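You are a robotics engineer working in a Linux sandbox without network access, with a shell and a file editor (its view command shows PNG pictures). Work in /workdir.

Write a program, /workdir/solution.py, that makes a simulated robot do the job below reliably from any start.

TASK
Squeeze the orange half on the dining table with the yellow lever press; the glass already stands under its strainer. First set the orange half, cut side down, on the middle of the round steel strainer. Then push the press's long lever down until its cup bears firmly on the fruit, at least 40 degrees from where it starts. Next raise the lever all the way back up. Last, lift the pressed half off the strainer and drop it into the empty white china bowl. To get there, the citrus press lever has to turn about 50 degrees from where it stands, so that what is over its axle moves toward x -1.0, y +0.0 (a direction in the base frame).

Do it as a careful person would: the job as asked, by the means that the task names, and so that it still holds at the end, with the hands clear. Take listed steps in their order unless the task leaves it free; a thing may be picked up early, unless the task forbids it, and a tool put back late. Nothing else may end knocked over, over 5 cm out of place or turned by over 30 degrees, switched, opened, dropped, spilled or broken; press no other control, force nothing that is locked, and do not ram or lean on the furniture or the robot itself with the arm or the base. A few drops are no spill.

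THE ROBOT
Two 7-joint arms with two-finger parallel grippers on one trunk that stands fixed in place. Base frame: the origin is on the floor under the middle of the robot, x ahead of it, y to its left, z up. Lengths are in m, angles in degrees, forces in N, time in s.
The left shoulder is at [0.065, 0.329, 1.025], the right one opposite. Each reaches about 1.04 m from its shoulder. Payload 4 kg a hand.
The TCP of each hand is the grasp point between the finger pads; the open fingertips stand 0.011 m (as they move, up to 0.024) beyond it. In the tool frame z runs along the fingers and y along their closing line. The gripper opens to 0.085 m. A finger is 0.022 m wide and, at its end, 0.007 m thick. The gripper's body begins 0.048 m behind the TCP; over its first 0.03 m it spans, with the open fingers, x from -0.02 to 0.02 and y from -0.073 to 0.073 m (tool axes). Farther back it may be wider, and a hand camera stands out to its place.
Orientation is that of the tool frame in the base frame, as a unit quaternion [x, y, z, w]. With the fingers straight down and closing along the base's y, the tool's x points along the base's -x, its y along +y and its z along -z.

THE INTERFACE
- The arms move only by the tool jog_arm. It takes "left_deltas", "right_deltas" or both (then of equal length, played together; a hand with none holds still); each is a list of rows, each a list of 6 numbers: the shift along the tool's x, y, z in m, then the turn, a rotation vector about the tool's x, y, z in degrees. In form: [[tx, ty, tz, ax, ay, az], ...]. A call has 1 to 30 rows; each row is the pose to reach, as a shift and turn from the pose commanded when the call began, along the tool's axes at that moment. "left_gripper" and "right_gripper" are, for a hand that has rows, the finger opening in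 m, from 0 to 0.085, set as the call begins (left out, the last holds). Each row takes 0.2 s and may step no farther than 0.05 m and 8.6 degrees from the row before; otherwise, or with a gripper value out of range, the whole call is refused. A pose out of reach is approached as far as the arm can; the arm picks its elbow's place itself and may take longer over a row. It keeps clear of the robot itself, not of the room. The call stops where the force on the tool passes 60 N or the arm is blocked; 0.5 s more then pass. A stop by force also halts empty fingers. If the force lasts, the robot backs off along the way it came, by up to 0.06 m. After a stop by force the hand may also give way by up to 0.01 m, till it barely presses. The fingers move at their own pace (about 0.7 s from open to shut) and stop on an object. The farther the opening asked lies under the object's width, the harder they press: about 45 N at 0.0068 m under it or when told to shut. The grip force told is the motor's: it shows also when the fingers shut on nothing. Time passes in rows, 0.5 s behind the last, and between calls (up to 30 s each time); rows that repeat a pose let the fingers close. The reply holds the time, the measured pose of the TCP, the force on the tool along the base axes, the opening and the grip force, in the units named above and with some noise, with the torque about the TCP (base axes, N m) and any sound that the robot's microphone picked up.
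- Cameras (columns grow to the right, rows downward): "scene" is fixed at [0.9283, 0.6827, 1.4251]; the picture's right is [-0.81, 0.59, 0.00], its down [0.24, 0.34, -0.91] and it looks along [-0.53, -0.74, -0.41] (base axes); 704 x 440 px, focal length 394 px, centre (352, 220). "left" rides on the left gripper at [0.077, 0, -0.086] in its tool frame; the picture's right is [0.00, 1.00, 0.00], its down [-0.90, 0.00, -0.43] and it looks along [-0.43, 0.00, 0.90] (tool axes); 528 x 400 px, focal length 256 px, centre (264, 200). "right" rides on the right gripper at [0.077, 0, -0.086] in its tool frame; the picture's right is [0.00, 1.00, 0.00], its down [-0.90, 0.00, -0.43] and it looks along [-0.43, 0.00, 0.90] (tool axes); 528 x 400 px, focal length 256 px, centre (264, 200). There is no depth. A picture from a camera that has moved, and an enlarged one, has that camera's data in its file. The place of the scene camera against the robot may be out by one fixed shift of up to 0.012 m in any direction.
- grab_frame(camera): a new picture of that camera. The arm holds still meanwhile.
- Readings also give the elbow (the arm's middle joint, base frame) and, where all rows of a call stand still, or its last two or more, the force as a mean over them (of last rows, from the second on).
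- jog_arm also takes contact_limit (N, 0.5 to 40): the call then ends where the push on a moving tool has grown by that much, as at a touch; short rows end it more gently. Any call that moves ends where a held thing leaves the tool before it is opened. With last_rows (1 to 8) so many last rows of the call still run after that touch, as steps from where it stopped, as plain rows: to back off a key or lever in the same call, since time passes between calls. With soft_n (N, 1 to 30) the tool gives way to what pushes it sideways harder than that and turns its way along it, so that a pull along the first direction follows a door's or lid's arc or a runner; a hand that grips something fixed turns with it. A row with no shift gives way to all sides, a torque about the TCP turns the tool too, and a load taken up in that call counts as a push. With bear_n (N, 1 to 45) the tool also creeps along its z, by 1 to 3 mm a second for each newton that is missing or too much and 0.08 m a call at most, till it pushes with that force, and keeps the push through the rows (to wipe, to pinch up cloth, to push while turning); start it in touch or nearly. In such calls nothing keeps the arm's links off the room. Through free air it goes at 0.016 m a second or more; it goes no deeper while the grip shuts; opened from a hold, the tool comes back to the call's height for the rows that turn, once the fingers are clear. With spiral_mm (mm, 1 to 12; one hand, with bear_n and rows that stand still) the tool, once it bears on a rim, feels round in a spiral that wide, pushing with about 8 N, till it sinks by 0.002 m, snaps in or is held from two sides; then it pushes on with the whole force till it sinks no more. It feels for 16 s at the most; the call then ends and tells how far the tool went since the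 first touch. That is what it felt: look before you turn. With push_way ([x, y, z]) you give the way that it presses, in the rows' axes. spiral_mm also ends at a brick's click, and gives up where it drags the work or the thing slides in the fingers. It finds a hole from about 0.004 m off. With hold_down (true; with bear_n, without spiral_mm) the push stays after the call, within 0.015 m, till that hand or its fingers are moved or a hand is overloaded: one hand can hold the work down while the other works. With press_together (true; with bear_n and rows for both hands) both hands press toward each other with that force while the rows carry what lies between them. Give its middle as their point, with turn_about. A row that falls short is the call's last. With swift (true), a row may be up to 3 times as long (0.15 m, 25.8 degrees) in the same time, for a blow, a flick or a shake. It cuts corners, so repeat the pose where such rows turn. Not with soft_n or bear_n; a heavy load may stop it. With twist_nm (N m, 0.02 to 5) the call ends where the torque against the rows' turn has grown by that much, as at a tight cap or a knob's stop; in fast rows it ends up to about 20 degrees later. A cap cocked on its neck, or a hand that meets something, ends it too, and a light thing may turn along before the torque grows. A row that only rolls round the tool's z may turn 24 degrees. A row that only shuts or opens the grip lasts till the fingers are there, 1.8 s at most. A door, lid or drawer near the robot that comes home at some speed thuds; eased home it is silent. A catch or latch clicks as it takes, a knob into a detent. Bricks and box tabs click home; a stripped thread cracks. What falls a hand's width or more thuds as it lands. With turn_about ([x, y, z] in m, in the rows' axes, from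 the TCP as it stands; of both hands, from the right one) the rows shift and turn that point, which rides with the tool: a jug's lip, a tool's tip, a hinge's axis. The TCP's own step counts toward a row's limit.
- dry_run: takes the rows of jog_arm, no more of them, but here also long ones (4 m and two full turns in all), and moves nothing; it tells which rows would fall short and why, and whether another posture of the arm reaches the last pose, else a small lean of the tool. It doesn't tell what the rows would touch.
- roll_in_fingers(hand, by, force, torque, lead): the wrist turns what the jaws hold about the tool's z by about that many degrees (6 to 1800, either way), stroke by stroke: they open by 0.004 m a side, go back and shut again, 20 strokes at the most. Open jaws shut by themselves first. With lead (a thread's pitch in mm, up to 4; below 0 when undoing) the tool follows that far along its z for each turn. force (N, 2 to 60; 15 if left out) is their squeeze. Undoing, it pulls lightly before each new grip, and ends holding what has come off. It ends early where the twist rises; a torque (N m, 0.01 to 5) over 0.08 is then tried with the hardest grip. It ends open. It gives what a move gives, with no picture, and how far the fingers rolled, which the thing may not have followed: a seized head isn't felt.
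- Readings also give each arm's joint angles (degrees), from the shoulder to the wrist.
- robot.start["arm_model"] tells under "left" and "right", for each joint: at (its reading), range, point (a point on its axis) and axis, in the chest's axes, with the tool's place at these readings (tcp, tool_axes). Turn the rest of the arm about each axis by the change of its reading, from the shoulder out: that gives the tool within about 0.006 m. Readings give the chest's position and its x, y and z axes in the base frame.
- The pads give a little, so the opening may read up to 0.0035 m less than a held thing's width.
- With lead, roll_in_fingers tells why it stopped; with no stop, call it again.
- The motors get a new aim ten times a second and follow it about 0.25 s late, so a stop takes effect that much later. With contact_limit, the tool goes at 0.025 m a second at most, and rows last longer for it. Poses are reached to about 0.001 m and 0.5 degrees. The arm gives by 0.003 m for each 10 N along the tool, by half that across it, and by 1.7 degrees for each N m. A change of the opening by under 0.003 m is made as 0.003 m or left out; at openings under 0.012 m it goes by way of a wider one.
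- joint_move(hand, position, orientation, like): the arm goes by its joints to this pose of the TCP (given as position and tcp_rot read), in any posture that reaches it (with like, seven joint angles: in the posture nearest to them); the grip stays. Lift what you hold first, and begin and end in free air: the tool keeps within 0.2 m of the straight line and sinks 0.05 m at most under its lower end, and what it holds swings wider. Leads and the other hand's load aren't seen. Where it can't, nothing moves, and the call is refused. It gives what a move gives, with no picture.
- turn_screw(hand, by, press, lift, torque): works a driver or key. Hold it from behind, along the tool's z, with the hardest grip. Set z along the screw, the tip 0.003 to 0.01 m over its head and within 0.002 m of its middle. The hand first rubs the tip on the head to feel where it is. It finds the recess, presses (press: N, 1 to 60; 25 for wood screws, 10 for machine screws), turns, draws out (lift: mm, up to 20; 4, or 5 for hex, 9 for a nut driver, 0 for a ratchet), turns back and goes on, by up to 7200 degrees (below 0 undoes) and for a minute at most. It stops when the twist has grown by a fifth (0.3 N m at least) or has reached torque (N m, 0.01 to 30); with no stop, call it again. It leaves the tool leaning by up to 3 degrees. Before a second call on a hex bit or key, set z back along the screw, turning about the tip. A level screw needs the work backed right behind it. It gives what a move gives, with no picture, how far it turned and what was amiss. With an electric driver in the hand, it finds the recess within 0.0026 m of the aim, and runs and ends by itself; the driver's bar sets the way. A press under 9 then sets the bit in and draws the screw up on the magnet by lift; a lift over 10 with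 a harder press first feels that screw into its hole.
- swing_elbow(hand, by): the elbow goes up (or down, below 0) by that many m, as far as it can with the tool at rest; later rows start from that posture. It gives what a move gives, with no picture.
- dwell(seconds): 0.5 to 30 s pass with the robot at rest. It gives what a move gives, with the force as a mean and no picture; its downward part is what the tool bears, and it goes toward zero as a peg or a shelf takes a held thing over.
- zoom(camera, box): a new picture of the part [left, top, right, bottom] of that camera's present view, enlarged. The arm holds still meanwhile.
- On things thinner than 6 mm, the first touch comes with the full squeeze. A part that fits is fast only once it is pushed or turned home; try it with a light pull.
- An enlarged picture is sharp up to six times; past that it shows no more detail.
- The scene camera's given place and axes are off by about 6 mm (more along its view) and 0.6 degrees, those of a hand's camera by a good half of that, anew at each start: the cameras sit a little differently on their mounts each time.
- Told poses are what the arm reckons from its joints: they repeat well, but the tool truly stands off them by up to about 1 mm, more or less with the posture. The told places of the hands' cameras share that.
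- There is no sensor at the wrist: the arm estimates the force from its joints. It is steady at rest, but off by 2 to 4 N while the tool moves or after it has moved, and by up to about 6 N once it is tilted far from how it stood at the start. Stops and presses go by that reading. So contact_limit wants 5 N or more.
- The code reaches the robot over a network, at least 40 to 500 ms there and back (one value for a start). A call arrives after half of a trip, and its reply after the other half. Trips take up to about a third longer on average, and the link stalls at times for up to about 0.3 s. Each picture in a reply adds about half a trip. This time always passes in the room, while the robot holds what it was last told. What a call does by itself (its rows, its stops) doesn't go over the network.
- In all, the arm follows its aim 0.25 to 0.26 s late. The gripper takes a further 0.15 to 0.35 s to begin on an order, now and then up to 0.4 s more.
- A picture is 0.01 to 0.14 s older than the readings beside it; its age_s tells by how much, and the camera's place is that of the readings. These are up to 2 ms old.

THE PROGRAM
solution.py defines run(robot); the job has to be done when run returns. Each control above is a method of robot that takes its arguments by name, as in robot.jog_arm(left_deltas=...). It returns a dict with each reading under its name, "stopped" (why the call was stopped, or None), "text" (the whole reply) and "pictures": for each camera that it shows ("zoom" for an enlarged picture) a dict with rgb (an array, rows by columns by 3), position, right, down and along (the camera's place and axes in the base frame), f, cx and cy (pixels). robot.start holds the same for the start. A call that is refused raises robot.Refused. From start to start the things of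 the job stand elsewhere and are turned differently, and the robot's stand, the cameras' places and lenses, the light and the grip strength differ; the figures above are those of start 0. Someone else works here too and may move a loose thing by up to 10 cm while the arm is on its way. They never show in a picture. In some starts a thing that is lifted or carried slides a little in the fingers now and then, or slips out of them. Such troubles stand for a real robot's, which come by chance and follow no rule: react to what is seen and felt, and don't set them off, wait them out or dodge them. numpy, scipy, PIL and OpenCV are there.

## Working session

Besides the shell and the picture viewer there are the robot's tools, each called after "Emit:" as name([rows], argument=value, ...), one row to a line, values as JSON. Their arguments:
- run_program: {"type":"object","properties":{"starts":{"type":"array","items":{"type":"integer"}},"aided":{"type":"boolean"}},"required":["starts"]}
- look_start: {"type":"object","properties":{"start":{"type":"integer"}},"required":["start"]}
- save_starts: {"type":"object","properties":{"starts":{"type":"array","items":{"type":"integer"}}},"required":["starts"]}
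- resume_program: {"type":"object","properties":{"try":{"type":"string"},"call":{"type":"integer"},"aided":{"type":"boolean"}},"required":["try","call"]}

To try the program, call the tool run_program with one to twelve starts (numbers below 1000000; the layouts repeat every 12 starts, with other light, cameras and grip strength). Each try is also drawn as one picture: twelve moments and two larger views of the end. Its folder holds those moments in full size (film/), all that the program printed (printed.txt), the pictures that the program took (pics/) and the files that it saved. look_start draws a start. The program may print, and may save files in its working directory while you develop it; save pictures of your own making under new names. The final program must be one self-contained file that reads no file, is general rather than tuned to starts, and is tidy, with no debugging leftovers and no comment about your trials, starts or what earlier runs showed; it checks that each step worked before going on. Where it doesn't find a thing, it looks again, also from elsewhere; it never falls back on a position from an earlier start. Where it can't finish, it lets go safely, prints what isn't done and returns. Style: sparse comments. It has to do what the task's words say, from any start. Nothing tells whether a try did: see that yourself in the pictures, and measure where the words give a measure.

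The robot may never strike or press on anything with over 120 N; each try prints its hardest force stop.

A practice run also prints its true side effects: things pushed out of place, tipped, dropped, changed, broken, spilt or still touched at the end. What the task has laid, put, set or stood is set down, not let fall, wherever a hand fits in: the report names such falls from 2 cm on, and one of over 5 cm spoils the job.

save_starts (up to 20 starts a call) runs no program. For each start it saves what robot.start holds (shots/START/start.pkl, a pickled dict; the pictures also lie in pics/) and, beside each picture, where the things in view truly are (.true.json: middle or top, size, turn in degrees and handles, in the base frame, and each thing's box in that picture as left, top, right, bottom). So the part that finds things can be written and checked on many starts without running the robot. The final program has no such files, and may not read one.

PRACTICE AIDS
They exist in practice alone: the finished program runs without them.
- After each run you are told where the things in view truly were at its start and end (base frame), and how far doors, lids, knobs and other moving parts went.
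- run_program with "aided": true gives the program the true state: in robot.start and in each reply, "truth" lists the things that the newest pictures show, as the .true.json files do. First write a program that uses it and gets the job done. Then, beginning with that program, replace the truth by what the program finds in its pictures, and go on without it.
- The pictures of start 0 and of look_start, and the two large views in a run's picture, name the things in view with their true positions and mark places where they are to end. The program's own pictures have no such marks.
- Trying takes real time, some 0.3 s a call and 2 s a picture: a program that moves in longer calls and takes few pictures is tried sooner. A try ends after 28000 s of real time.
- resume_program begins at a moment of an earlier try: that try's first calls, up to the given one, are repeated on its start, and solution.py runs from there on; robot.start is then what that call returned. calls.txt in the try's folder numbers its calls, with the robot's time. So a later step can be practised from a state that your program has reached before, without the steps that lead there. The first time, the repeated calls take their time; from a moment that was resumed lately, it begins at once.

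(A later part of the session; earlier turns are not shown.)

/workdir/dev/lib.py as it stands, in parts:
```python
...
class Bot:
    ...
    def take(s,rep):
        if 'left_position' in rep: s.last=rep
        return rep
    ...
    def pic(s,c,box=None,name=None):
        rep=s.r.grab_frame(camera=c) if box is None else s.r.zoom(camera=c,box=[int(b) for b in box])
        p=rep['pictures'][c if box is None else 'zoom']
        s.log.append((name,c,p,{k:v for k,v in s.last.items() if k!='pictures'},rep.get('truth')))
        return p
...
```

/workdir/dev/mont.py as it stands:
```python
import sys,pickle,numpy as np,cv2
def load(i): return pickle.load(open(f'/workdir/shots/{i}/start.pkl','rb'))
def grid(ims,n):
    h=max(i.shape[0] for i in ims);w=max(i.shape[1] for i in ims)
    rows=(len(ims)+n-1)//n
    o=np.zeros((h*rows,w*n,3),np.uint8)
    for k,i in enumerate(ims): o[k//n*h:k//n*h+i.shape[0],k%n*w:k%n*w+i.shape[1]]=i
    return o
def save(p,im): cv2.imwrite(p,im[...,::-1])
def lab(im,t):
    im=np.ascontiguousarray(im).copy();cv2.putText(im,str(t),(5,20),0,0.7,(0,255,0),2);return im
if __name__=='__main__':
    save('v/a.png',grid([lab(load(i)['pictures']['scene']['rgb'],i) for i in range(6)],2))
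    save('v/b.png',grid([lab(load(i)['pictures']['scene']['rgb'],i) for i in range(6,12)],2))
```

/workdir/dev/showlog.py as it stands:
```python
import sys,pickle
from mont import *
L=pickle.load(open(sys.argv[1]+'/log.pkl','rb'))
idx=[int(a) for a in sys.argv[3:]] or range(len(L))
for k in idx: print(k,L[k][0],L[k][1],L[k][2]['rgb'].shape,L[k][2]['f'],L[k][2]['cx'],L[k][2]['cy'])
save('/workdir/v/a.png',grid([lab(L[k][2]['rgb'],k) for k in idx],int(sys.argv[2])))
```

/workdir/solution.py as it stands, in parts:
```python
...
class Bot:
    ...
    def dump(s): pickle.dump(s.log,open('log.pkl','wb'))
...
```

```bash
cd /workdir; d=$(ls -d runs/* | tail -1); grep -v -E '^(right_|chest|left_elbow|left_tcp)' $d/printed.txt | sed -e "s/ q \[.*\] / /" | cut -c1-220; python3 dev/showlog.py $d 2 1 2 3 4 >/dev/null
```

```text
left t 3.7 -> [0.57 0.21 0.92] err [ 0.1 -0.2  0.6] 0.2 F [3.0, -1.5, 1.2] w 0.0 21.8 None
left t 4.8 -> [0.6  0.21 0.87] err [ 0.7  0.1 -1. ] 0.3 F [3.6, -1.6, -0.7] w 0.0 22.2 None
left t 8.6 -> [0.6  0.21 0.79] err [-0.5 -0.6 24.9] 0.3 F [2.2, -2.1, 0.1] w 0.0 22.0 stopped in row 16 (left hand): the force on the tool changed by as much as was asked; the commanded pose now lies on the row's line, a
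TILT 44 tcp z 0.024899999999999922 cam z 0.03327452830378119 tip z -0.000645153872392612 [0.16, 0.27, 0.29]
left t 10.1 -> [0.57 0.21 0.92] err [0.  1.3 0. ] 0.6 F [0.7, -2.2, 0.2] w 0.0 21.2 None
left t 11.2 -> [0.57 0.21 0.92] err [ 0.2 -0.6  0.1] 0.4 F [4.8, -1.0, 0.9] w 0.0 21.4 None
left t 12.2 -> [0.6  0.21 0.87] err [ 0.6  0.8 -0.4] 0.5 F [2.5, -1.5, 1.6] w 0.0 21.7 None
left t 16.1 -> [0.6  0.21 0.79] err [-0.5  0.4 23.4] 0.3 F [3.2, -3.1, 2.4] w 0.0 22.1 stopped in row 16 (left hand): the force on the tool changed by as much as was asked; the commanded pose now lies on the row's line, 
TILT 55 tcp z 0.023399999999999976 cam z 0.00965286611593752 tip z 0.00011337347742745862 [0.26, 0.69, 0.45]
left t 17.6 -> [0.57 0.21 0.92] err [0.3 0.2 0.3] 0.5 F [3.4, -1.6, -1.3] w 0.0 21.9 None
left t 18.6 -> [0.57 0.21 0.92] err [ 0.  -0.6 -0.2] 0.3 F [2.8, -2.2, 1.4] w 0.0 21.7 None
left t 19.7 -> [0.6  0.21 0.87] err [ 0.9  0.  -0.5] 0.4 F [3.2, -2.4, 0.1] w 0.0 21.8 None
left t 22.6 -> [0.6  0.21 0.79] err [ 0.3  0.6 42.5] 0.6 F [1.4, -1.8, 0.7] w 0.0 21.7 stopped in row 12 (left hand): the force on the tool changed by as much as was asked; the commanded pose now lies on the row's line, 
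TILT 65 tcp z 0.04249999999999998 cam z 0.009059470907878064 tip z 0.02201191361369237 [0.08, 0.28, 0.13]
left t 24.1 -> [0.57 0.21 0.92] err [-1.7  0.7 -0.2] 0.4 F [1.9, -0.7, -0.3] w 0.0 21.8 None
left t 26.6 -> [ 0.508 -0.077  0.939] err [-0.  -1.   0.8] 0.2 F [0.8, -1.1, 1.4] w 0.0 21.8 None
left t 27.9 -> [ 0.557 -0.118  0.847] err [-0.2  0.   0.3] 0.1 F [2.3, -1.9, 0.9] w 0.0 21.9 None
left t 29.9 -> [ 0.557 -0.118  0.827] err [-0.   0.   9.3] 0.3 F [1.9, -2.4, 1.1] w 0.0 22.4 stopped in row 7 (left hand): the force on the tool changed by as much as was asked; the commanded pose now lies on the row's l
t: 32.5
left_position: [0.5574, -0.1179, 0.8358]
left_force: [-10.4, 5.7, 41.8]
left_mean force: [-7.9, 3.83, 32.58]
left_still pressing with: 42
left_torque: [0.53, 0.6, 0.1]
left_gripper_width: 0.0
left_grasp_force: 17.6
left_joint angles: [-108.6, -56.5, -123.4, 93.2, -87.6, 40.5, -116.0]
left joints allow a turn about the tool's z of: [290.0, -60.0]
right t 36.9 -> [ 0.62  -0.267  1.279] err [ 1.2 -0.1 -1.2] 0.3 F [-0.6, 1.0, 0.4] w 0.0851 0.1 None
right t 38.8 -> [ 0.633 -0.17   1.257] err [-0.2 -1.1  1. ] 0.4 F [-0.1, 0.3, 1.1] w 0.0851 0.0 None
grip right 0.0 0.0257 27.3 [-2.1, 1.7, 1.5] [0.6329, -0.1708, 1.2565]
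A  5.0 meas 2.6 r 0.2600 rad  -3.6 tan  19.2 y   6.5 ty  0.55 L [0.5573, -0.1179, 0.8361] [-10.7, 5.7, 42.4] None
A 15.0 meas 12.4 r 0.2600 rad  -2.3 tan  20.6 y   6.0 ty  0.51 L [0.5573, -0.118, 0.8361] [-10.5, 5.4, 42.1] None
A 30.0 meas 27.2 r 0.2593 rad  -0.7 tan  20.0 y   4.8 ty  0.34 L [0.5573, -0.118, 0.8361] [-9.9, 5.1, 41.6] None
A 45.0 meas 42.7 r 0.2597 rad   2.4 tan  20.4 y   3.2 ty  0.35 L [0.5573, -0.118, 0.8361] [-9.8, 5.2, 41.6] None
A 57.0 meas 54.9 r 0.2596 rad   3.4 tan  19.7 y   1.7 ty  0.41 L [0.5573, -0.118, 0.8361] [-9.4, 5.0, 41.2] None 54.9 [0.765, -0.17, 1.033]
A 50.0 meas 51.8 r 0.2592 rad  -0.2 tan -17.7 y  -0.6 ty -0.47 L [0.5573, -0.1181, 0.8361] [-10.5, 5.7, 42.2] None
A 40.0 meas 41.9 r 0.2593 rad  -0.2 tan -18.1 y  -2.9 ty -0.53 L [0.5573, -0.118, 0.8361] [-10.2, 4.7, 41.9] None
A 30.0 meas 32.2 r 0.2594 rad   1.2 tan -17.8 y  -1.3 ty -0.36 L [0.5574, -0.118, 0.8361] [-10.0, 4.7, 41.8] None
A 20.0 meas 22.3 r 0.2596 rad   0.9 tan -18.1 y  -2.7 ty -0.42 L [0.5574, -0.118, 0.8361] [-9.7, 4.6, 41.6] None
A 10.0 meas 12.5 r 0.2565 rad  -1.1 tan   1.8 y   1.2 ty -0.40 L [0.5591, -0.1177, 0.8363] [3.1, -0.7, 2.8] stopped in row 6 (left hand): the force on the tool passed its limit at 60 N (the readings are from after the st
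A  5.0 meas 10.0 r 0.2527 rad  -3.2 tan -15.9 y  -2.0 ty -0.84 L [0.561, -0.1177, 0.8391] [5.7, -1.6, 5.7] None
A  2.0 meas 7.2 r 0.2529 rad  -2.4 tan -19.6 y  -3.5 ty -0.69 L [0.561, -0.1177, 0.8393] [5.9, -1.7, 5.8] None
A  0.5 meas 5.7 r 0.2529 rad  -1.2 tan -19.5 y  -3.7 ty -0.63 L [0.561, -0.1177, 0.8393] [5.9, -1.7, 6.0] None 8.3 [0.775, -0.169, 1.033]
A -0.5 meas 4.6 r 0.2531 rad  -0.2 tan -19.0 y  -3.5 ty -0.80 L [0.5611, -0.1177, 0.8394] [5.9, -1.6, 5.9] None 7.3 [0.775, -0.169, 1.033]
A -1.5 meas 3.7 r 0.2532 rad  -0.9 tan -19.9 y  -3.2 ty -0.76 L [0.5611, -0.1177, 0.8394] [5.7, -1.6, 6.2] None 6.3 [0.775, -0.169, 1.033]
A -2.5 meas 2.6 r 0.2533 rad   0.6 tan -20.1 y  -4.1 ty -0.79 L [0.5611, -0.1177, 0.8394] [6.0, -1.7, 6.0] None 5.4 [0.775, -0.169, 1.033]
grip right 0.085 0.0848 0.1 [0.2, 1.6, -0.6] [0.6251, -0.1682, 1.2466]
right t 72.9 -> [ 0.617 -0.286  1.284] err [ 8.3 -0.5  7.8] 0.2 F [-0.6, 1.4, 1.4] w 0.0848 0.0 None
left t 74.3 -> [ 0.508 -0.077  0.939] err [-0.1  1.1 -0.6] 0.2 F [2.8, -3.2, -0.8] w 0.0 22.2 None
```

View /workdir/v/a.png

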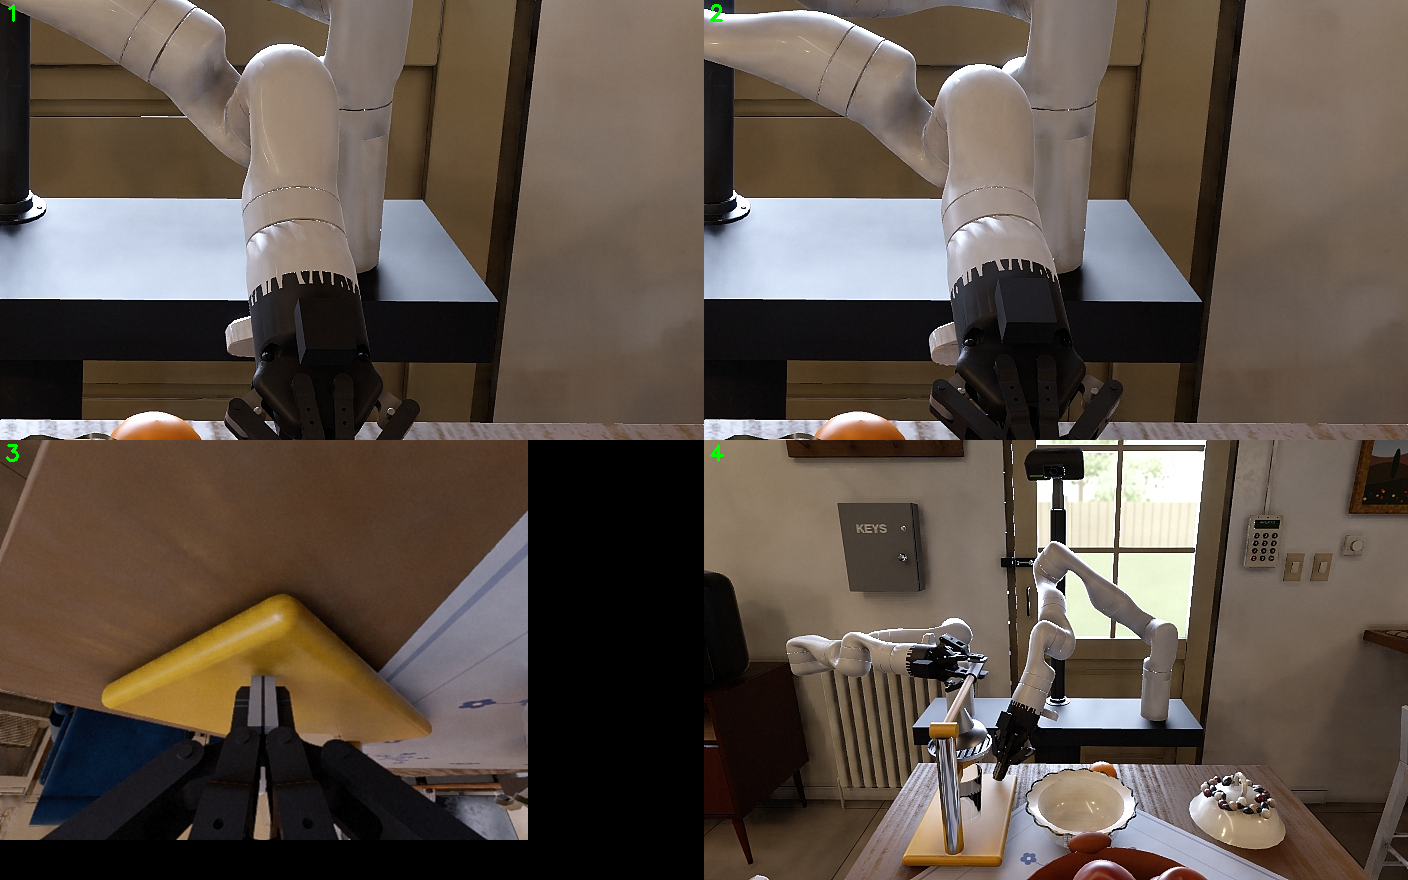

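```bash
cd /workdir; sed -n 28,42p runs/006_start4/calls.txt | tr '\n' ';'; cat > dev/e5.py <<'E'
def run(robot):
    b=Bot(robot)
    job(b,robot)
def lev(P,a,phi=75,r=0.26):
    e=np.radians(60-a);u=np.array([-np.cos(e),0,np.sin(e)]);n=np.array([np.sin(e),0,np.cos(e)])
    z=-u*np.cos(np.radians(phi))+np.array([0,1,0])*np.sin(np.radians(phi))
    return P+r*u,np.c_[np.cross(n,z),n,z]
def job(b,robot):
    P=np.array([0.765,-0.17,1.033])
    print(robot.start['text'])
    a0=20
    for a in [18,16,14,13,12,11,10,9,8,7,6,5,4,3,2,1,0,-1,-2,-3,-4]:
        p0,R0=lev(P,a0);rows=[]
        for x in np.linspace(a0,a,int(abs(a-a0)/2)+2)[1:]:
            p1,R1=lev(P,x);rows.append(list(np.r_[R0.T@(p1-p0),Rot.from_matrix(R0.T@R1).as_rotvec(degrees=True)]))
        rep=b.take(robot.jog_arm(right_deltas=rows));a0=a
        e=np.radians(60-a);F=np.array(rep['right_force']);d=np.array(rep['right_position'])-P
        s='A %4.1f meas %.1f r %.4f rad %5.1f tan %5.1f y %5.1f ty %5.2f'%(a,60-np.degrees(np.arctan2(d[2],-d[0])),np.hypot(d[0],d[2]),F@[-np.cos(e),0,np.sin(e)],F@[np.sin(e),0,np.cos(e)],F[1],rep['right_torque'][1])
        s+=' L %s %s %s'%(rep['left_position'],rep['left_force'],rep['stopped'])
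        if a%3==0 or rep['stopped']:
            b.pic('scene');t={x['name']:x for x in b.log[-1][4] or []}
            s+=' %s %s %s'%(t['citrus press lever'].get('now'),t['citrus press lever'].get('pivot'),t.get('citrus press strainer',{}).get('top'))
        print(s)
        if rep['stopped']: break
E
cat dev/lib.py dev/e5.py > solution.py
```

```text
28 51.1 s jog_arm;29 51.2 s grab_frame;30 52.8 s jog_arm;31 54.6 s jog_arm;32 56.5 s jog_arm;33 58.3 s jog_arm;34 60.3 s jog_arm;35 60.4 s grab_frame;36 61.7 s jog_arm;37 62.8 s jog_arm;38 63.6 s jog_arm;39 63.8 s grab_frame;40 64.7 s jog_arm;41 64.8 s grab_frame;42 65.8 s jog_arm;
```

Emit:
resume_program(try="runs/006_start4", call=33, aided=true)

```text
start 4: the program ran to its end; ended at 61 s after 4 calls; force stops 1, the hardest at 60 N; side effects: citrus is still touched; citrus lever is still touched; picture: runs/007_start4/film.png
truly, at the start (base frame, m): orange half middle [0.509, 0.108, 0.806], turned -98.0 degrees; citrus press strainer top [0.68, -0.17, 0.96], turned -90.0 degrees; citrus press lever middle [0.691, -0.17, 1.131], turned to 0.5 degrees (shut 0.0, open 60.0); china bowl middle [0.701, 0.049, 0.829], turned -10.0 degrees; china lid middle [0.65, 0.36, 0.84], turned -180.0 degrees; juice glass middle [0.68, -0.17, 0.858], turned 180.0 degrees
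truly, at the end (base frame, m): orange half middle [0.509, 0.108, 0.806], turned -98.0 degrees; citrus press strainer top [0.683, -0.171, 0.96], turned -90.0 degrees; citrus press lever middle [0.665, -0.171, 1.101], turned to 20.0 degrees (shut 0.0, open 60.0); china bowl middle [0.701, 0.049, 0.829], turned -10.0 degrees; citrus press middle [0.663, -0.171, 0.908], turned -90.0 degrees; juice glass middle [0.683, -0.17, 0.858], turned -180.0 degrees
truly, parts that move: citrus press lever turns from 0 (shut) to 60 (open) degrees: 0.5 at the start, 0.5 to 54.9 on the way, 20 at the end
t: 58.3
left_position: [0.5578, -0.1181, 0.8358]
left_tcp_rot: [0.326, 0.901, -0.103, 0.267]
left_force: [-9.7, 4.6, 41.6]
left_still pressing with: 42
left_torque: [0.57, 0.6, 0.05]
left_gripper_width: 0.0
left_grasp_force: 17.0
left_joint angles: [-108.7, -56.6, -123.4, 93.2, -87.9, 40.5, -115.7]
left_elbow: [0.1591, -0.01, 1.252]
right_position: [0.5596, -0.1704, 1.1918]
right_tcp_rot: [0.318, 0.697, 0.625, -0.15]
right_force: [-12.3, -2.7, -13.3]
right_torque: [-0.34, -0.42, -0.14]
right_gripper_width: 0.0261
right_grasp_force: 26.6
right_joint angles: [119.4, -67.2, 79.2, 94.2, -0.7, 45.2, 119.5]
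right_elbow: [0.258, -0.661, 1.1939]
right joints allow a turn about the tool's z of: [340.0, -110.0]
chest position: [-0.0011, -0.0001, 1.0248]
chest axes: [[1.0, 0.0, 0.0011], [0.0, 1.0, -0.0001], [-0.0011, 0.0001, 1.0]]
A 18.0 meas 20.3 r 0.2596 rad   2.0 tan -19.2 y  -2.4 ty -0.52 L [0.5578, -0.1182, 0.8358] [-9.7, 4.5, 41.6] None 20.3 [0.765, -0.17, 1.033] [0.68, -0.17, 0.96]
A 16.0 meas 19.5 r 0.2572 rad   1.9 tan  -0.8 y   1.1 ty -0.26 L [0.5587, -0.1178, 0.837] [3.1, -1.3, 2.2] stopped in row 1 (left hand): the force on the tool passed its limit at 60 N (the readings are from after the stop); the commanded pose is now the measured one 20.0 [0.768, -0.171, 1.033] [0.683, -0.171, 0.96]
```

```bash
cd /workdir; cp dev/e5.py dev/e5a.py; python3 - <<'E'
s=open('/workdir/dev/e5.py').read()
s=s.replace("    print(robot.start['text'])\n","""    for k in range(6):
        rep=b.take(robot.dwell(seconds=0.7));print(rep['t'],rep['left_position'],rep['left_force'],rep['right_force'],rep['stopped'],rep['left_joint angles'])
""").replace("rep['left_force'],rep['stopped'])","rep['left_force'],(rep['stopped'],rep['t'],rep['left_joint angles']))").replace("[18,16,14,13,12,11,10,9,8,7,6,5,4,3,2,1,0,-1,-2,-3,-4]","[19,18,17,16,15,14,13,12,11,10,9,8,7,6,5,4,3,2,1,0,-1,-2,-3,-4]")
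open('/workdir/dev/e5.py','w').write(s)
E
cat dev/lib.py dev/e5.py > solution.py
```

```text
(no output)
```

Emit:
resume_program(try="runs/006_start4", call=33, aided=true)

```text
start 4: the program ran to its end; ended at 89 s after 38 calls; force stops 0; side effects: citrus is still touched; citrus lever is still touched; picture: runs/008_start4/film.png
truly, at the start (base frame, m): orange half middle [0.509, 0.108, 0.806], turned -98.0 degrees; citrus press strainer top [0.68, -0.17, 0.96], turned -90.0 degrees; citrus press lever middle [0.691, -0.17, 1.131], turned to 0.5 degrees (shut 0.0, open 60.0); china bowl middle [0.701, 0.049, 0.829], turned -10.0 degrees; china lid middle [0.65, 0.36, 0.84], turned -180.0 degrees; juice glass middle [0.68, -0.17, 0.858], turned 180.0 degrees
truly, at the end (base frame, m): orange half middle [0.509, 0.108, 0.806], turned -98.0 degrees; citrus press strainer top [0.683, -0.17, 0.96], turned -90.0 degrees; citrus press lever middle [0.695, -0.17, 1.132], turned to -0.0 degrees (shut 0.0, open 60.0); china bowl middle [0.701, 0.049, 0.829], turned -10.0 degrees; citrus press middle [0.663, -0.171, 0.908], turned -90.0 degrees; juice glass middle [0.683, -0.17, 0.858], turned -180.0 degrees
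truly, parts that move: citrus press lever turns from 0 (shut) to 60 (open) degrees: 0.5 at the start, -0 to 22.3 on the way, -0 at the end
15.3]) 11.5 [0.768, -0.17, 1.033] [0.683, -0.171, 0.96]
A  8.0 meas 10.2 r 0.2575 rad  -1.3 tan -19.1 y  -2.7 ty -0.54 L [0.5598, -0.1188, 0.8361] [-4.8, 2.0, 39.6] (None, 77.5, [-108.7, -56.7, -123.4, 93.1, -88.4, 40.2, -115.4])
A  7.0 meas 9.2 r 0.2577 rad   0.1 tan -19.3 y  -2.7 ty -0.51 L [0.5598, -0.1188, 0.8361] [-4.6, 1.8, 39.5] (None, 78.4, [-108.7, -56.7, -123.4, 93.1, -88.4, 40.2, -115.3])
A  6.0 meas 8.1 r 0.2578 rad  -0.1 tan -18.6 y  -3.0 ty -0.58 L [0.5598, -0.1188, 0.8361] [-4.9, 2.8, 40.7] (None, 79.2, [-108.7, -56.7, -123.4, 93.1, -88.4, 40.1, -115.4]) 8.6 [0.768, -0.17, 1.033] [0.683, -0.171, 0.96]
A  5.0 meas 7.2 r 0.2579 rad  -1.5 tan -19.6 y  -2.4 ty -0.52 L [0.5598, -0.1188, 0.8361] [-4.9, 2.8, 40.9] (None, 80.3, [-108.7, -56.7, -123.4, 93.1, -88.4, 40.1, -115.4])
A  4.0 meas 6.1 r 0.2578 rad  -1.3 tan -18.6 y  -2.4 ty -0.57 L [0.5598, -0.1188, 0.8362] [-5.0, 2.8, 41.0] (None, 81.2, [-108.7, -56.7, -123.4, 93.1, -88.4, 40.1, -115.4])
A  3.0 meas 5.2 r 0.2578 rad  -1.2 tan -19.0 y  -3.4 ty -0.52 L [0.5598, -0.1189, 0.8361] [-5.0, 2.7, 41.3] (None, 82.0, [-108.7, -56.7, -123.4, 93.1, -88.4, 40.1, -115.4]) 5.6 [0.768, -0.17, 1.033] [0.683, -0.171, 0.96]
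A  2.0 meas 4.3 r 0.2577 rad  -1.0 tan -18.8 y  -2.3 ty -0.67 L [0.5598, -0.1189, 0.8361] [-5.0, 2.8, 40.9] (None, 83.1, [-108.7, -56.7, -123.4, 93.1, -88.4, 40.1, -115.4])
A  1.0 meas 3.1 r 0.2580 rad  -1.3 tan -19.7 y  -3.4 ty -0.67 L [0.5598, -0.1189, 0.8361] [-4.8, 2.6, 40.9] (None, 83.9, [-108.7, -56.7, -123.4, 93.1, -88.4, 40.1, -115.4])
A  0.0 meas 2.2 r 0.2578 rad  -1.4 tan -19.4 y  -2.8 ty -0.72 L [0.5598, -0.1189, 0.8361] [-4.8, 2.7, 40.8] (None, 84.8, [-108.7, -56.7, -123.4, 93.1, -88.4, 40.1, -115.4]) 2.7 [0.768, -0.17, 1.033] [0.683, -0.171, 0.96]
A -1.0 meas 1.1 r 0.2581 rad  -1.0 tan -19.2 y  -2.7 ty -0.67 L [0.5598, -0.1189, 0.8361] [-4.7, 2.5, 40.7] (None, 85.8, [-108.7, -56.7, -123.4, 93.1, -88.4, 40.1, -115.4])
A -2.0 meas 0.2 r 0.2582 rad  -0.5 tan -19.3 y  -2.0 ty -0.40 L [0.5598, -0.1189, 0.8361] [-4.6, 2.7, 40.6] (None, 86.7, [-108.7, -56.7, -123.4, 93.1, -88.4, 40.1, -115.4])
A -3.0 meas -0.6 r 0.2582 rad  -1.4 tan -22.0 y  -3.9 ty -0.72 L [0.5598, -0.1189, 0.8363] [-4.6, 2.7, 41.1] (None, 87.5, [-108.7, -56.7, -123.4, 93.1, -88.4, 40.1, -115.4]) -0.0 [0.768, -0.17, 1.033] [0.683, -0.17, 0.96]
A -4.0 meas -0.7 r 0.2579 rad  -2.5 tan -22.6 y  -1.9 ty -0.93 L [0.5598, -0.1189, 0.8364] [-4.7, 2.8, 41.0] (None, 88.6, [-108.7, -56.7, -123.4, 93.1, -88.4, 40.1, -115.4])
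```

```bash
cd /workdir; head -19 runs/008_start4/printed.txt | cut -c1-230
```

```text
59.6 [0.5578, -0.1182, 0.8358] [-9.7, 4.6, 41.6] [-12.2, -2.5, -12.8] None [-108.7, -56.6, -123.4, 93.2, -87.9, 40.5, -115.7]
61.0 [0.5598, -0.1187, 0.8361] [-5.2, 2.2, 39.7] [-8.1, -1.0, -10.9] None [-108.7, -56.7, -123.4, 93.1, -88.3, 40.2, -115.4]
62.3 [0.5598, -0.1187, 0.8361] [-5.2, 2.1, 39.8] [-7.7, -0.8, -10.4] None [-108.7, -56.7, -123.4, 93.1, -88.3, 40.2, -115.4]
63.7 [0.5598, -0.1187, 0.8361] [-5.2, 2.1, 39.8] [-7.5, -0.6, -10.1] None [-108.7, -56.7, -123.4, 93.1, -88.3, 40.2, -115.4]
65.0 [0.5598, -0.1187, 0.8361] [-5.2, 2.2, 39.8] [-7.2, -0.7, -9.7] None [-108.7, -56.7, -123.4, 93.1, -88.3, 40.2, -115.4]
66.4 [0.5598, -0.1187, 0.8361] [-5.2, 2.1, 39.8] [-6.8, -0.5, -9.0] None [-108.7, -56.7, -123.4, 93.1, -88.3, 40.2, -115.4]
A 19.0 meas 21.1 r 0.2573 rad  -2.2 tan -17.2 y  -1.7 ty -0.49 L [0.5598, -0.1187, 0.8362] [-5.1, 2.1, 39.7] (None, 67.2, [-108.7, -56.7, -123.4, 93.1, -88.3, 40.2, -115.4])
A 18.0 meas 20.1 r 0.2572 rad  -2.4 tan -17.3 y  -2.1 ty -0.60 L [0.5598, -0.1187, 0.8362] [-5.3, 2.2, 40.0] (None, 68.1, [-108.7, -56.7, -123.4, 93.1, -88.3, 40.2, -115.4]) 20.5 [0.768, -0.17, 1.033] [0.683, -0.171, 0.96]
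A 17.0 meas 19.0 r 0.2575 rad  -3.2 tan -18.1 y  -2.0 ty -0.73 L [0.5598, -0.1187, 0.8362] [-5.2, 2.1, 39.9] (None, 69.2, [-108.7, -56.7, -123.4, 93.1, -88.3, 40.2, -115.4])
A 16.0 meas 18.1 r 0.2576 rad  -2.4 tan -17.7 y  -2.4 ty -0.52 L [0.5598, -0.1187, 0.8361] [-5.0, 2.0, 39.6] (None, 70.1, [-108.7, -56.7, -123.4, 93.1, -88.3, 40.2, -115.4])
A 15.0 meas 17.1 r 0.2572 rad  -2.1 tan -19.9 y  -3.2 ty -0.63 L [0.5598, -0.1188, 0.8362] [-5.0, 1.9, 39.8] (None, 71.0, [-108.7, -56.7, -123.4, 93.1, -88.3, 40.2, -115.4]) 17.6 [0.768, -0.17, 1.033] [0.683, -0.171, 0.96]
A 14.0 meas 16.2 r 0.2572 rad  -0.9 tan -19.4 y  -4.3 ty -0.50 L [0.5598, -0.1188, 0.8361] [-5.0, 2.0, 39.7] (None, 72.0, [-108.7, -56.7, -123.4, 93.1, -88.4, 40.2, -115.4])
A 13.0 meas 15.2 r 0.2575 rad  -0.9 tan -17.8 y  -3.7 ty -0.70 L [0.5598, -0.1188, 0.8361] [-5.0, 2.0, 39.8] (None, 72.9, [-108.7, -56.7, -123.4, 93.1, -88.4, 40.2, -115.4])
A 12.0 meas 14.0 r 0.2576 rad  -2.4 tan -17.1 y  -3.0 ty -0.57 L [0.5598, -0.1188, 0.8362] [-4.9, 2.2, 39.5] (None, 73.7, [-108.7, -56.7, -123.4, 93.1, -88.3, 40.2, -115.4]) 14.5 [0.768, -0.17, 1.033] [0.683, -0.171, 0.96]
A 11.0 meas 13.1 r 0.2575 rad  -2.0 tan -18.9 y  -3.2 ty -0.52 L [0.5598, -0.1188, 0.8361] [-4.9, 2.0, 39.6] (None, 74.8, [-108.7, -56.7, -123.4, 93.1, -88.4, 40.2, -115.4])
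A 10.0 meas 12.3 r 0.2573 rad  -0.3 tan -19.6 y  -2.7 ty -0.46 L [0.5598, -0.1188, 0.8362] [-4.9, 1.9, 39.6] (None, 75.6, [-108.7, -56.7, -123.4, 93.1, -88.4, 40.2, -115.4])
A  9.0 meas 11.0 r 0.2574 rad  -1.7 tan -18.4 y  -2.2 ty -0.69 L [0.5598, -0.1188, 0.8361] [-5.2, 2.2, 40.0] (None, 76.5, [-108.7, -56.7, -123.4, 93.1, -88.4, 40.2, -115.3]) 11.5 [0.768, -0.17, 1.033] [0.683, -0.171, 0.96]
A  8.0 meas 10.2 r 0.2575 rad  -1.3 tan -19.1 y  -2.7 ty -0.54 L [0.5598, -0.1188, 0.8361] [-4.8, 2.0, 39.6] (None, 77.5, [-108.7, -56.7, -123.4, 93.1, -88.4, 40.2, -115.4])
A  7.0 meas 9.2 r 0.2577 rad   0.1 tan -19.3 y  -2.7 ty -0.51 L [0.5598, -0.1188, 0.8361] [-4.6, 1.8, 39.5] (None, 78.4, [-108.7, -56.7, -123.4, 93.1, -88.4, 40.2, -115.3])
```

```bash
cd /workdir; cat > dev/p1.py <<'E'
import numpy as np, cv2, pickle
from scipy.spatial.transform import Rotation as Rot

UP=np.array([0,0,1.])
def unit(v):
    v=np.asarray(v,float);return v/np.linalg.norm(v)
def tool(yaw=0,tilt=0):
    return Rot.from_euler('ZY',[yaw,180-tilt],degrees=True).as_matrix()
def tip(w): return 0.011+np.sqrt(0.0571**2-(0.0376-(0.085-w)/2)**2)-0.043
def corner(R,w): return R@np.array([0.011,0,tip(w)])
LOG=[]
class Hand:
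    def __init__(s,io,side):
        s.io,s.side=io,side;s.sync()
    def read(s,k): return np.array(s.io.last[s.side+'_'+k])
    def measured(s): return s.read('position'),Rot.from_quat(s.read('tcp_rot')).as_matrix()
    def sync(s): s.p,s.R=s.measured()
    def play(s,poses,grip=None,**kw):
        for i in range(0,len(poses),30):
            part=poses[i:i+30]
            rows=[np.r_[s.R.T@(p-s.p),Rot.from_matrix(s.R.T@R).as_rotvec(degrees=True)].tolist() for p,R in part]
            a={s.side+'_deltas':rows,**kw}
            if grip is not None: a[s.side+'_gripper']=grip
            rep=s.io.last=s.io.robot.jog_arm(**a)
            if rep['stopped']:
                if 'row\'s line' in rep['stopped']: s.p=s.measured()[0]
                else: s.sync()
                break
            s.p,s.R=part[-1]
        p1,R1=s.measured()
        print(s.side[0],'t',rep['t'],np.round(poses[-1][0],3),'err',np.round((p1-poses[-1][0])*1000,1),round(np.degrees(Rot.from_matrix(R1.T@poses[-1][1]).magnitude()),1),'F',s.read('force'),'w',s.read('gripper_width'),s.read('grasp_force'),'q',s.read('joint angles').round(),rep['stopped'] or '', rep.get('sound',''),[k for k in rep if 'sound' in k or 'heard' in k])
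        return rep['stopped']
    def go(s,p,R=None,step=0.035,settle=1,**kw):
        R=s.R if R is None else R;p=np.array(p,float)
        rv=Rot.from_matrix(s.R.T@R).as_rotvec()
        n=int(max(1,np.ceil(np.linalg.norm(p-s.p)/step),np.ceil(np.degrees(np.linalg.norm(rv))/7)))
        poses=[(s.p+(p-s.p)*k/n,s.R@Rot.from_rotvec(rv*k/n).as_matrix()) for k in range(1,n+1)]
        return s.play(poses+poses[-1:]*settle,**kw)
    def grip(s,w,n=4): return s.play([(s.p,s.R)]*n,grip=w)
class IO:
    def __init__(s,robot): s.robot=robot;s.last=robot.start;s.T={};s.note(robot.start)
    def note(s,rep): s.T.update({t['name']:t for t in rep.get('truth',[])})
    def pic(s,c,name,box=None):
        rep=s.robot.grab_frame(camera=c) if box is None else s.robot.zoom(camera=c,box=box)
        p=rep['pictures'][c if box is None else 'zoom'];s.note(rep)
        LOG.append((name,c,p,{k:v for k,v in s.last.items() if k!='pictures'},dict(s.T)))
        o=s.T['orange half'];seen='orange half' in [t['name'] for t in rep['truth']]
        print('PIC',name,c,seen,o['centre'],o['tilt'],'bowl',s.T['china bowl']['centre'],'S',s.T['citrus press strainer']['top'],s.T['citrus press lever']['now'])
        return p
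def run(robot):
    io=IO(robot)
    for c,p in robot.start['pictures'].items(): LOG.append(('start',c,p,{k:v for k,v in robot.start.items() if k!='pictures'},dict(io.T)))
    try: job(io)
    finally: pickle.dump(LOG,open('log.pkl','wb'))
def lev(P,a,phi=75,r=0.26):
    e=np.radians(60-a);u=np.array([-np.cos(e),0,np.sin(e)]);n=np.array([np.sin(e),0,np.cos(e)])
    z=-u*np.cos(np.radians(phi))+np.array([0,1,0])*np.sin(np.radians(phi))
    return P+r*u,np.c_[np.cross(n,z),n,z]
def job(io):
    L,Rh=Hand(io,'left'),Hand(io,'right')
    T=io.T
    S=lambda:np.array(T['citrus press strainer']['top'])
    P=lambda:np.array(T['citrus press lever']['pivot'])
    O=lambda:np.array(T['orange half']['centre'])-[0,0,0.016]
    L.go([0.40,0.22,1.13],tool(-10,30));io.pic('left','survey')
    Rh.go([0.40,-0.33,1.13],tool(20,35));io.pic('right','survey')
    Rh.go(S()+[-0.2,-0.29,0.12],tool(50,50));io.pic('right','watch')
    R=tool(0,46);Z=R[:,2]
    off=-corner(R,0.066)+[0,0,0.003]
    def holding(): return 0.06<L.read('gripper_width')<0.075 and L.read('grasp_force')>5
    def pick(on_table):
        for k in range(5):
            o=O()
            if on_table:
                L.go(o+off+[-0.03,0,0.11],tool(0,30),grip=0.085);io.pic('left','pre')
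                if np.linalg.norm(O()-o)>0.01: continue
                L.go(o+off-0.05*Z,R);io.pic('left','near')
                if np.linalg.norm(O()-o)>0.005: continue
                L.go(o+off+[0,0,0.003],R,step=0.015,settle=0)
                L.go(o+off-[0,0,0.015],R,step=0.003,contact_limit=6,settle=0)
                L.go(o+off,R)
            else:
                L.go(o+off-0.06*Z,R,grip=0.079);io.pic('left','near2')
                L.go(O()+off,R,step=0.01)
            L.grip(0.059)
            io.pic('left','closed')
            L.go(L.p+([0,0,0.04] if on_table else -0.06*Z),step=0.015)
            io.pic('left','lifted')
            return holding()
    for attempt in range(3):
        if not pick(True): continue
        L.go([S()[0]-0.14,L.p[1],S()[2]+off[2]+0.05])
        if holding(): L.go(S()+off+[-0.12,0,0.05])
        io.pic('left','front');io.pic('right','front')
        if holding():
            d=O()-L.measured()[0]
            L.go(S()-d-0.05*Z+[0,0,0.004],step=0.025)
        if holding():
            L.go(S()-d+[0,0,0.004],step=0.01)
            io.pic('left','over')
        if not holding():
            io.pic('scene','lost');L.go([0.45,L.p[1],1.05],grip=0.085);io.pic('left','lost')
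            if T['orange half']['tilt']>20 or O()[2]<0.7: print('GIVE UP');return
            continue
        L.go(L.p-[0,0,0.02],step=0.002,contact_limit=5,settle=0)
        L.grip(0.079)
        L.go(L.p-0.06*Z,step=0.015)
        L.go(S()+off+[-0.14,0,0.09],tool(0,35));io.pic('left','placed');io.pic('right','placed')
        break
    Rb=tool(-40,32);H=S()+[-0.12,0.04,-0.15]-corner(Rb,0)
    L.go(H-0.16*Rb[:,2],Rb,grip=0.0)
    L.go(H+[0,0,0.008])
    L.go(H-[0,0,0.01],contact_limit=6,step=0.003,settle=0)
    f0=L.read('force')
    for k in range(3):
        f=L.read('force');L.go(L.p+0.0003*(f-[0,0,32]),step=0.004)
    p,Rr=lev(P(),0.5)
    Rh.go(p-0.12*Rr[:,2],Rr);io.pic('right','lever pre')
    Rh.go(p,step=0.025);Rh.grip(0.0,5)
    piv=P()
    def ang():
        d=Rh.read('position')-piv;a=60-np.degrees(np.arctan2(d[2],-d[0]));f=Rh.read('force')@lev(piv,a)[1][:,1]
        print('   ANG %.1f push %.1f'%(a,f),L.read('force'),L.read('position'));return a,f
    def arc(a0,a1,step=2):
        return Rh.play([lev(piv,x) for x in np.linspace(a0,a1,int(np.ceil(abs(a1-a0)/step))+1)[1:]])
    arc(0.5,25);ang();arc(25,50);a,f0=ang();c=50
    while c<70:
        arc(c,c+2,1);c+=2;a,f=ang()
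        if f>f0+22 or f>48: break
    io.last=io.robot.dwell(seconds=2);ang();io.pic('scene','pressed')
    arc(c,40);ang();arc(40,15);a,f0=ang();arc(15,3);c=3
    while c>-8:
        arc(c,c-1.5,1);c-=1.5;a,f=ang()
        if a<-0.3: break
    Rh.go(lev(piv,a)[0],lev(piv,a)[1]);Rh.grip(0.085)
    Rh.go(p-0.12*Rr[:,2],Rr);io.pic('right','raised')
    L.go(H+[0,0,0.02],step=0.01);L.go(H-0.16*Rb[:,2],Rb)
    Rh.go(S()+[-0.2,-0.29,0.12],tool(50,50));io.pic('right','watch2')
    L.go(S()+off+[-0.14,0,0.09],tool(0,35),grip=0.079);io.pic('left','again')
    if not pick(False): io.pic('scene','lost2');return
    L.go(S()+off+[-0.13,0,0.05])
    B=np.array(T['china bowl']['centre'])
    L.go([0.52,B[1],1.03],tool(0,20));io.pic('left','bowl look')
    if not holding(): io.pic('scene','lost2');return
    B=np.array(T['china bowl']['centre']);R2=tool(0,12)
    L.go([B[0],B[1],0.95],R2);io.pic('left','over bowl')
    if not holding(): io.pic('scene','lost2');return
    L.go([B[0],B[1],0.87])
    L.go([B[0],B[1],0.81],step=0.004,contact_limit=5,settle=0)
    L.grip(0.085)
    L.go([B[0],B[1],0.95]);L.go([B[0]-0.1,B[1],1.05],tool(0,10));io.pic('left','end')
E
cp dev/p1.py solution.py
```

```text
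(no output)
```

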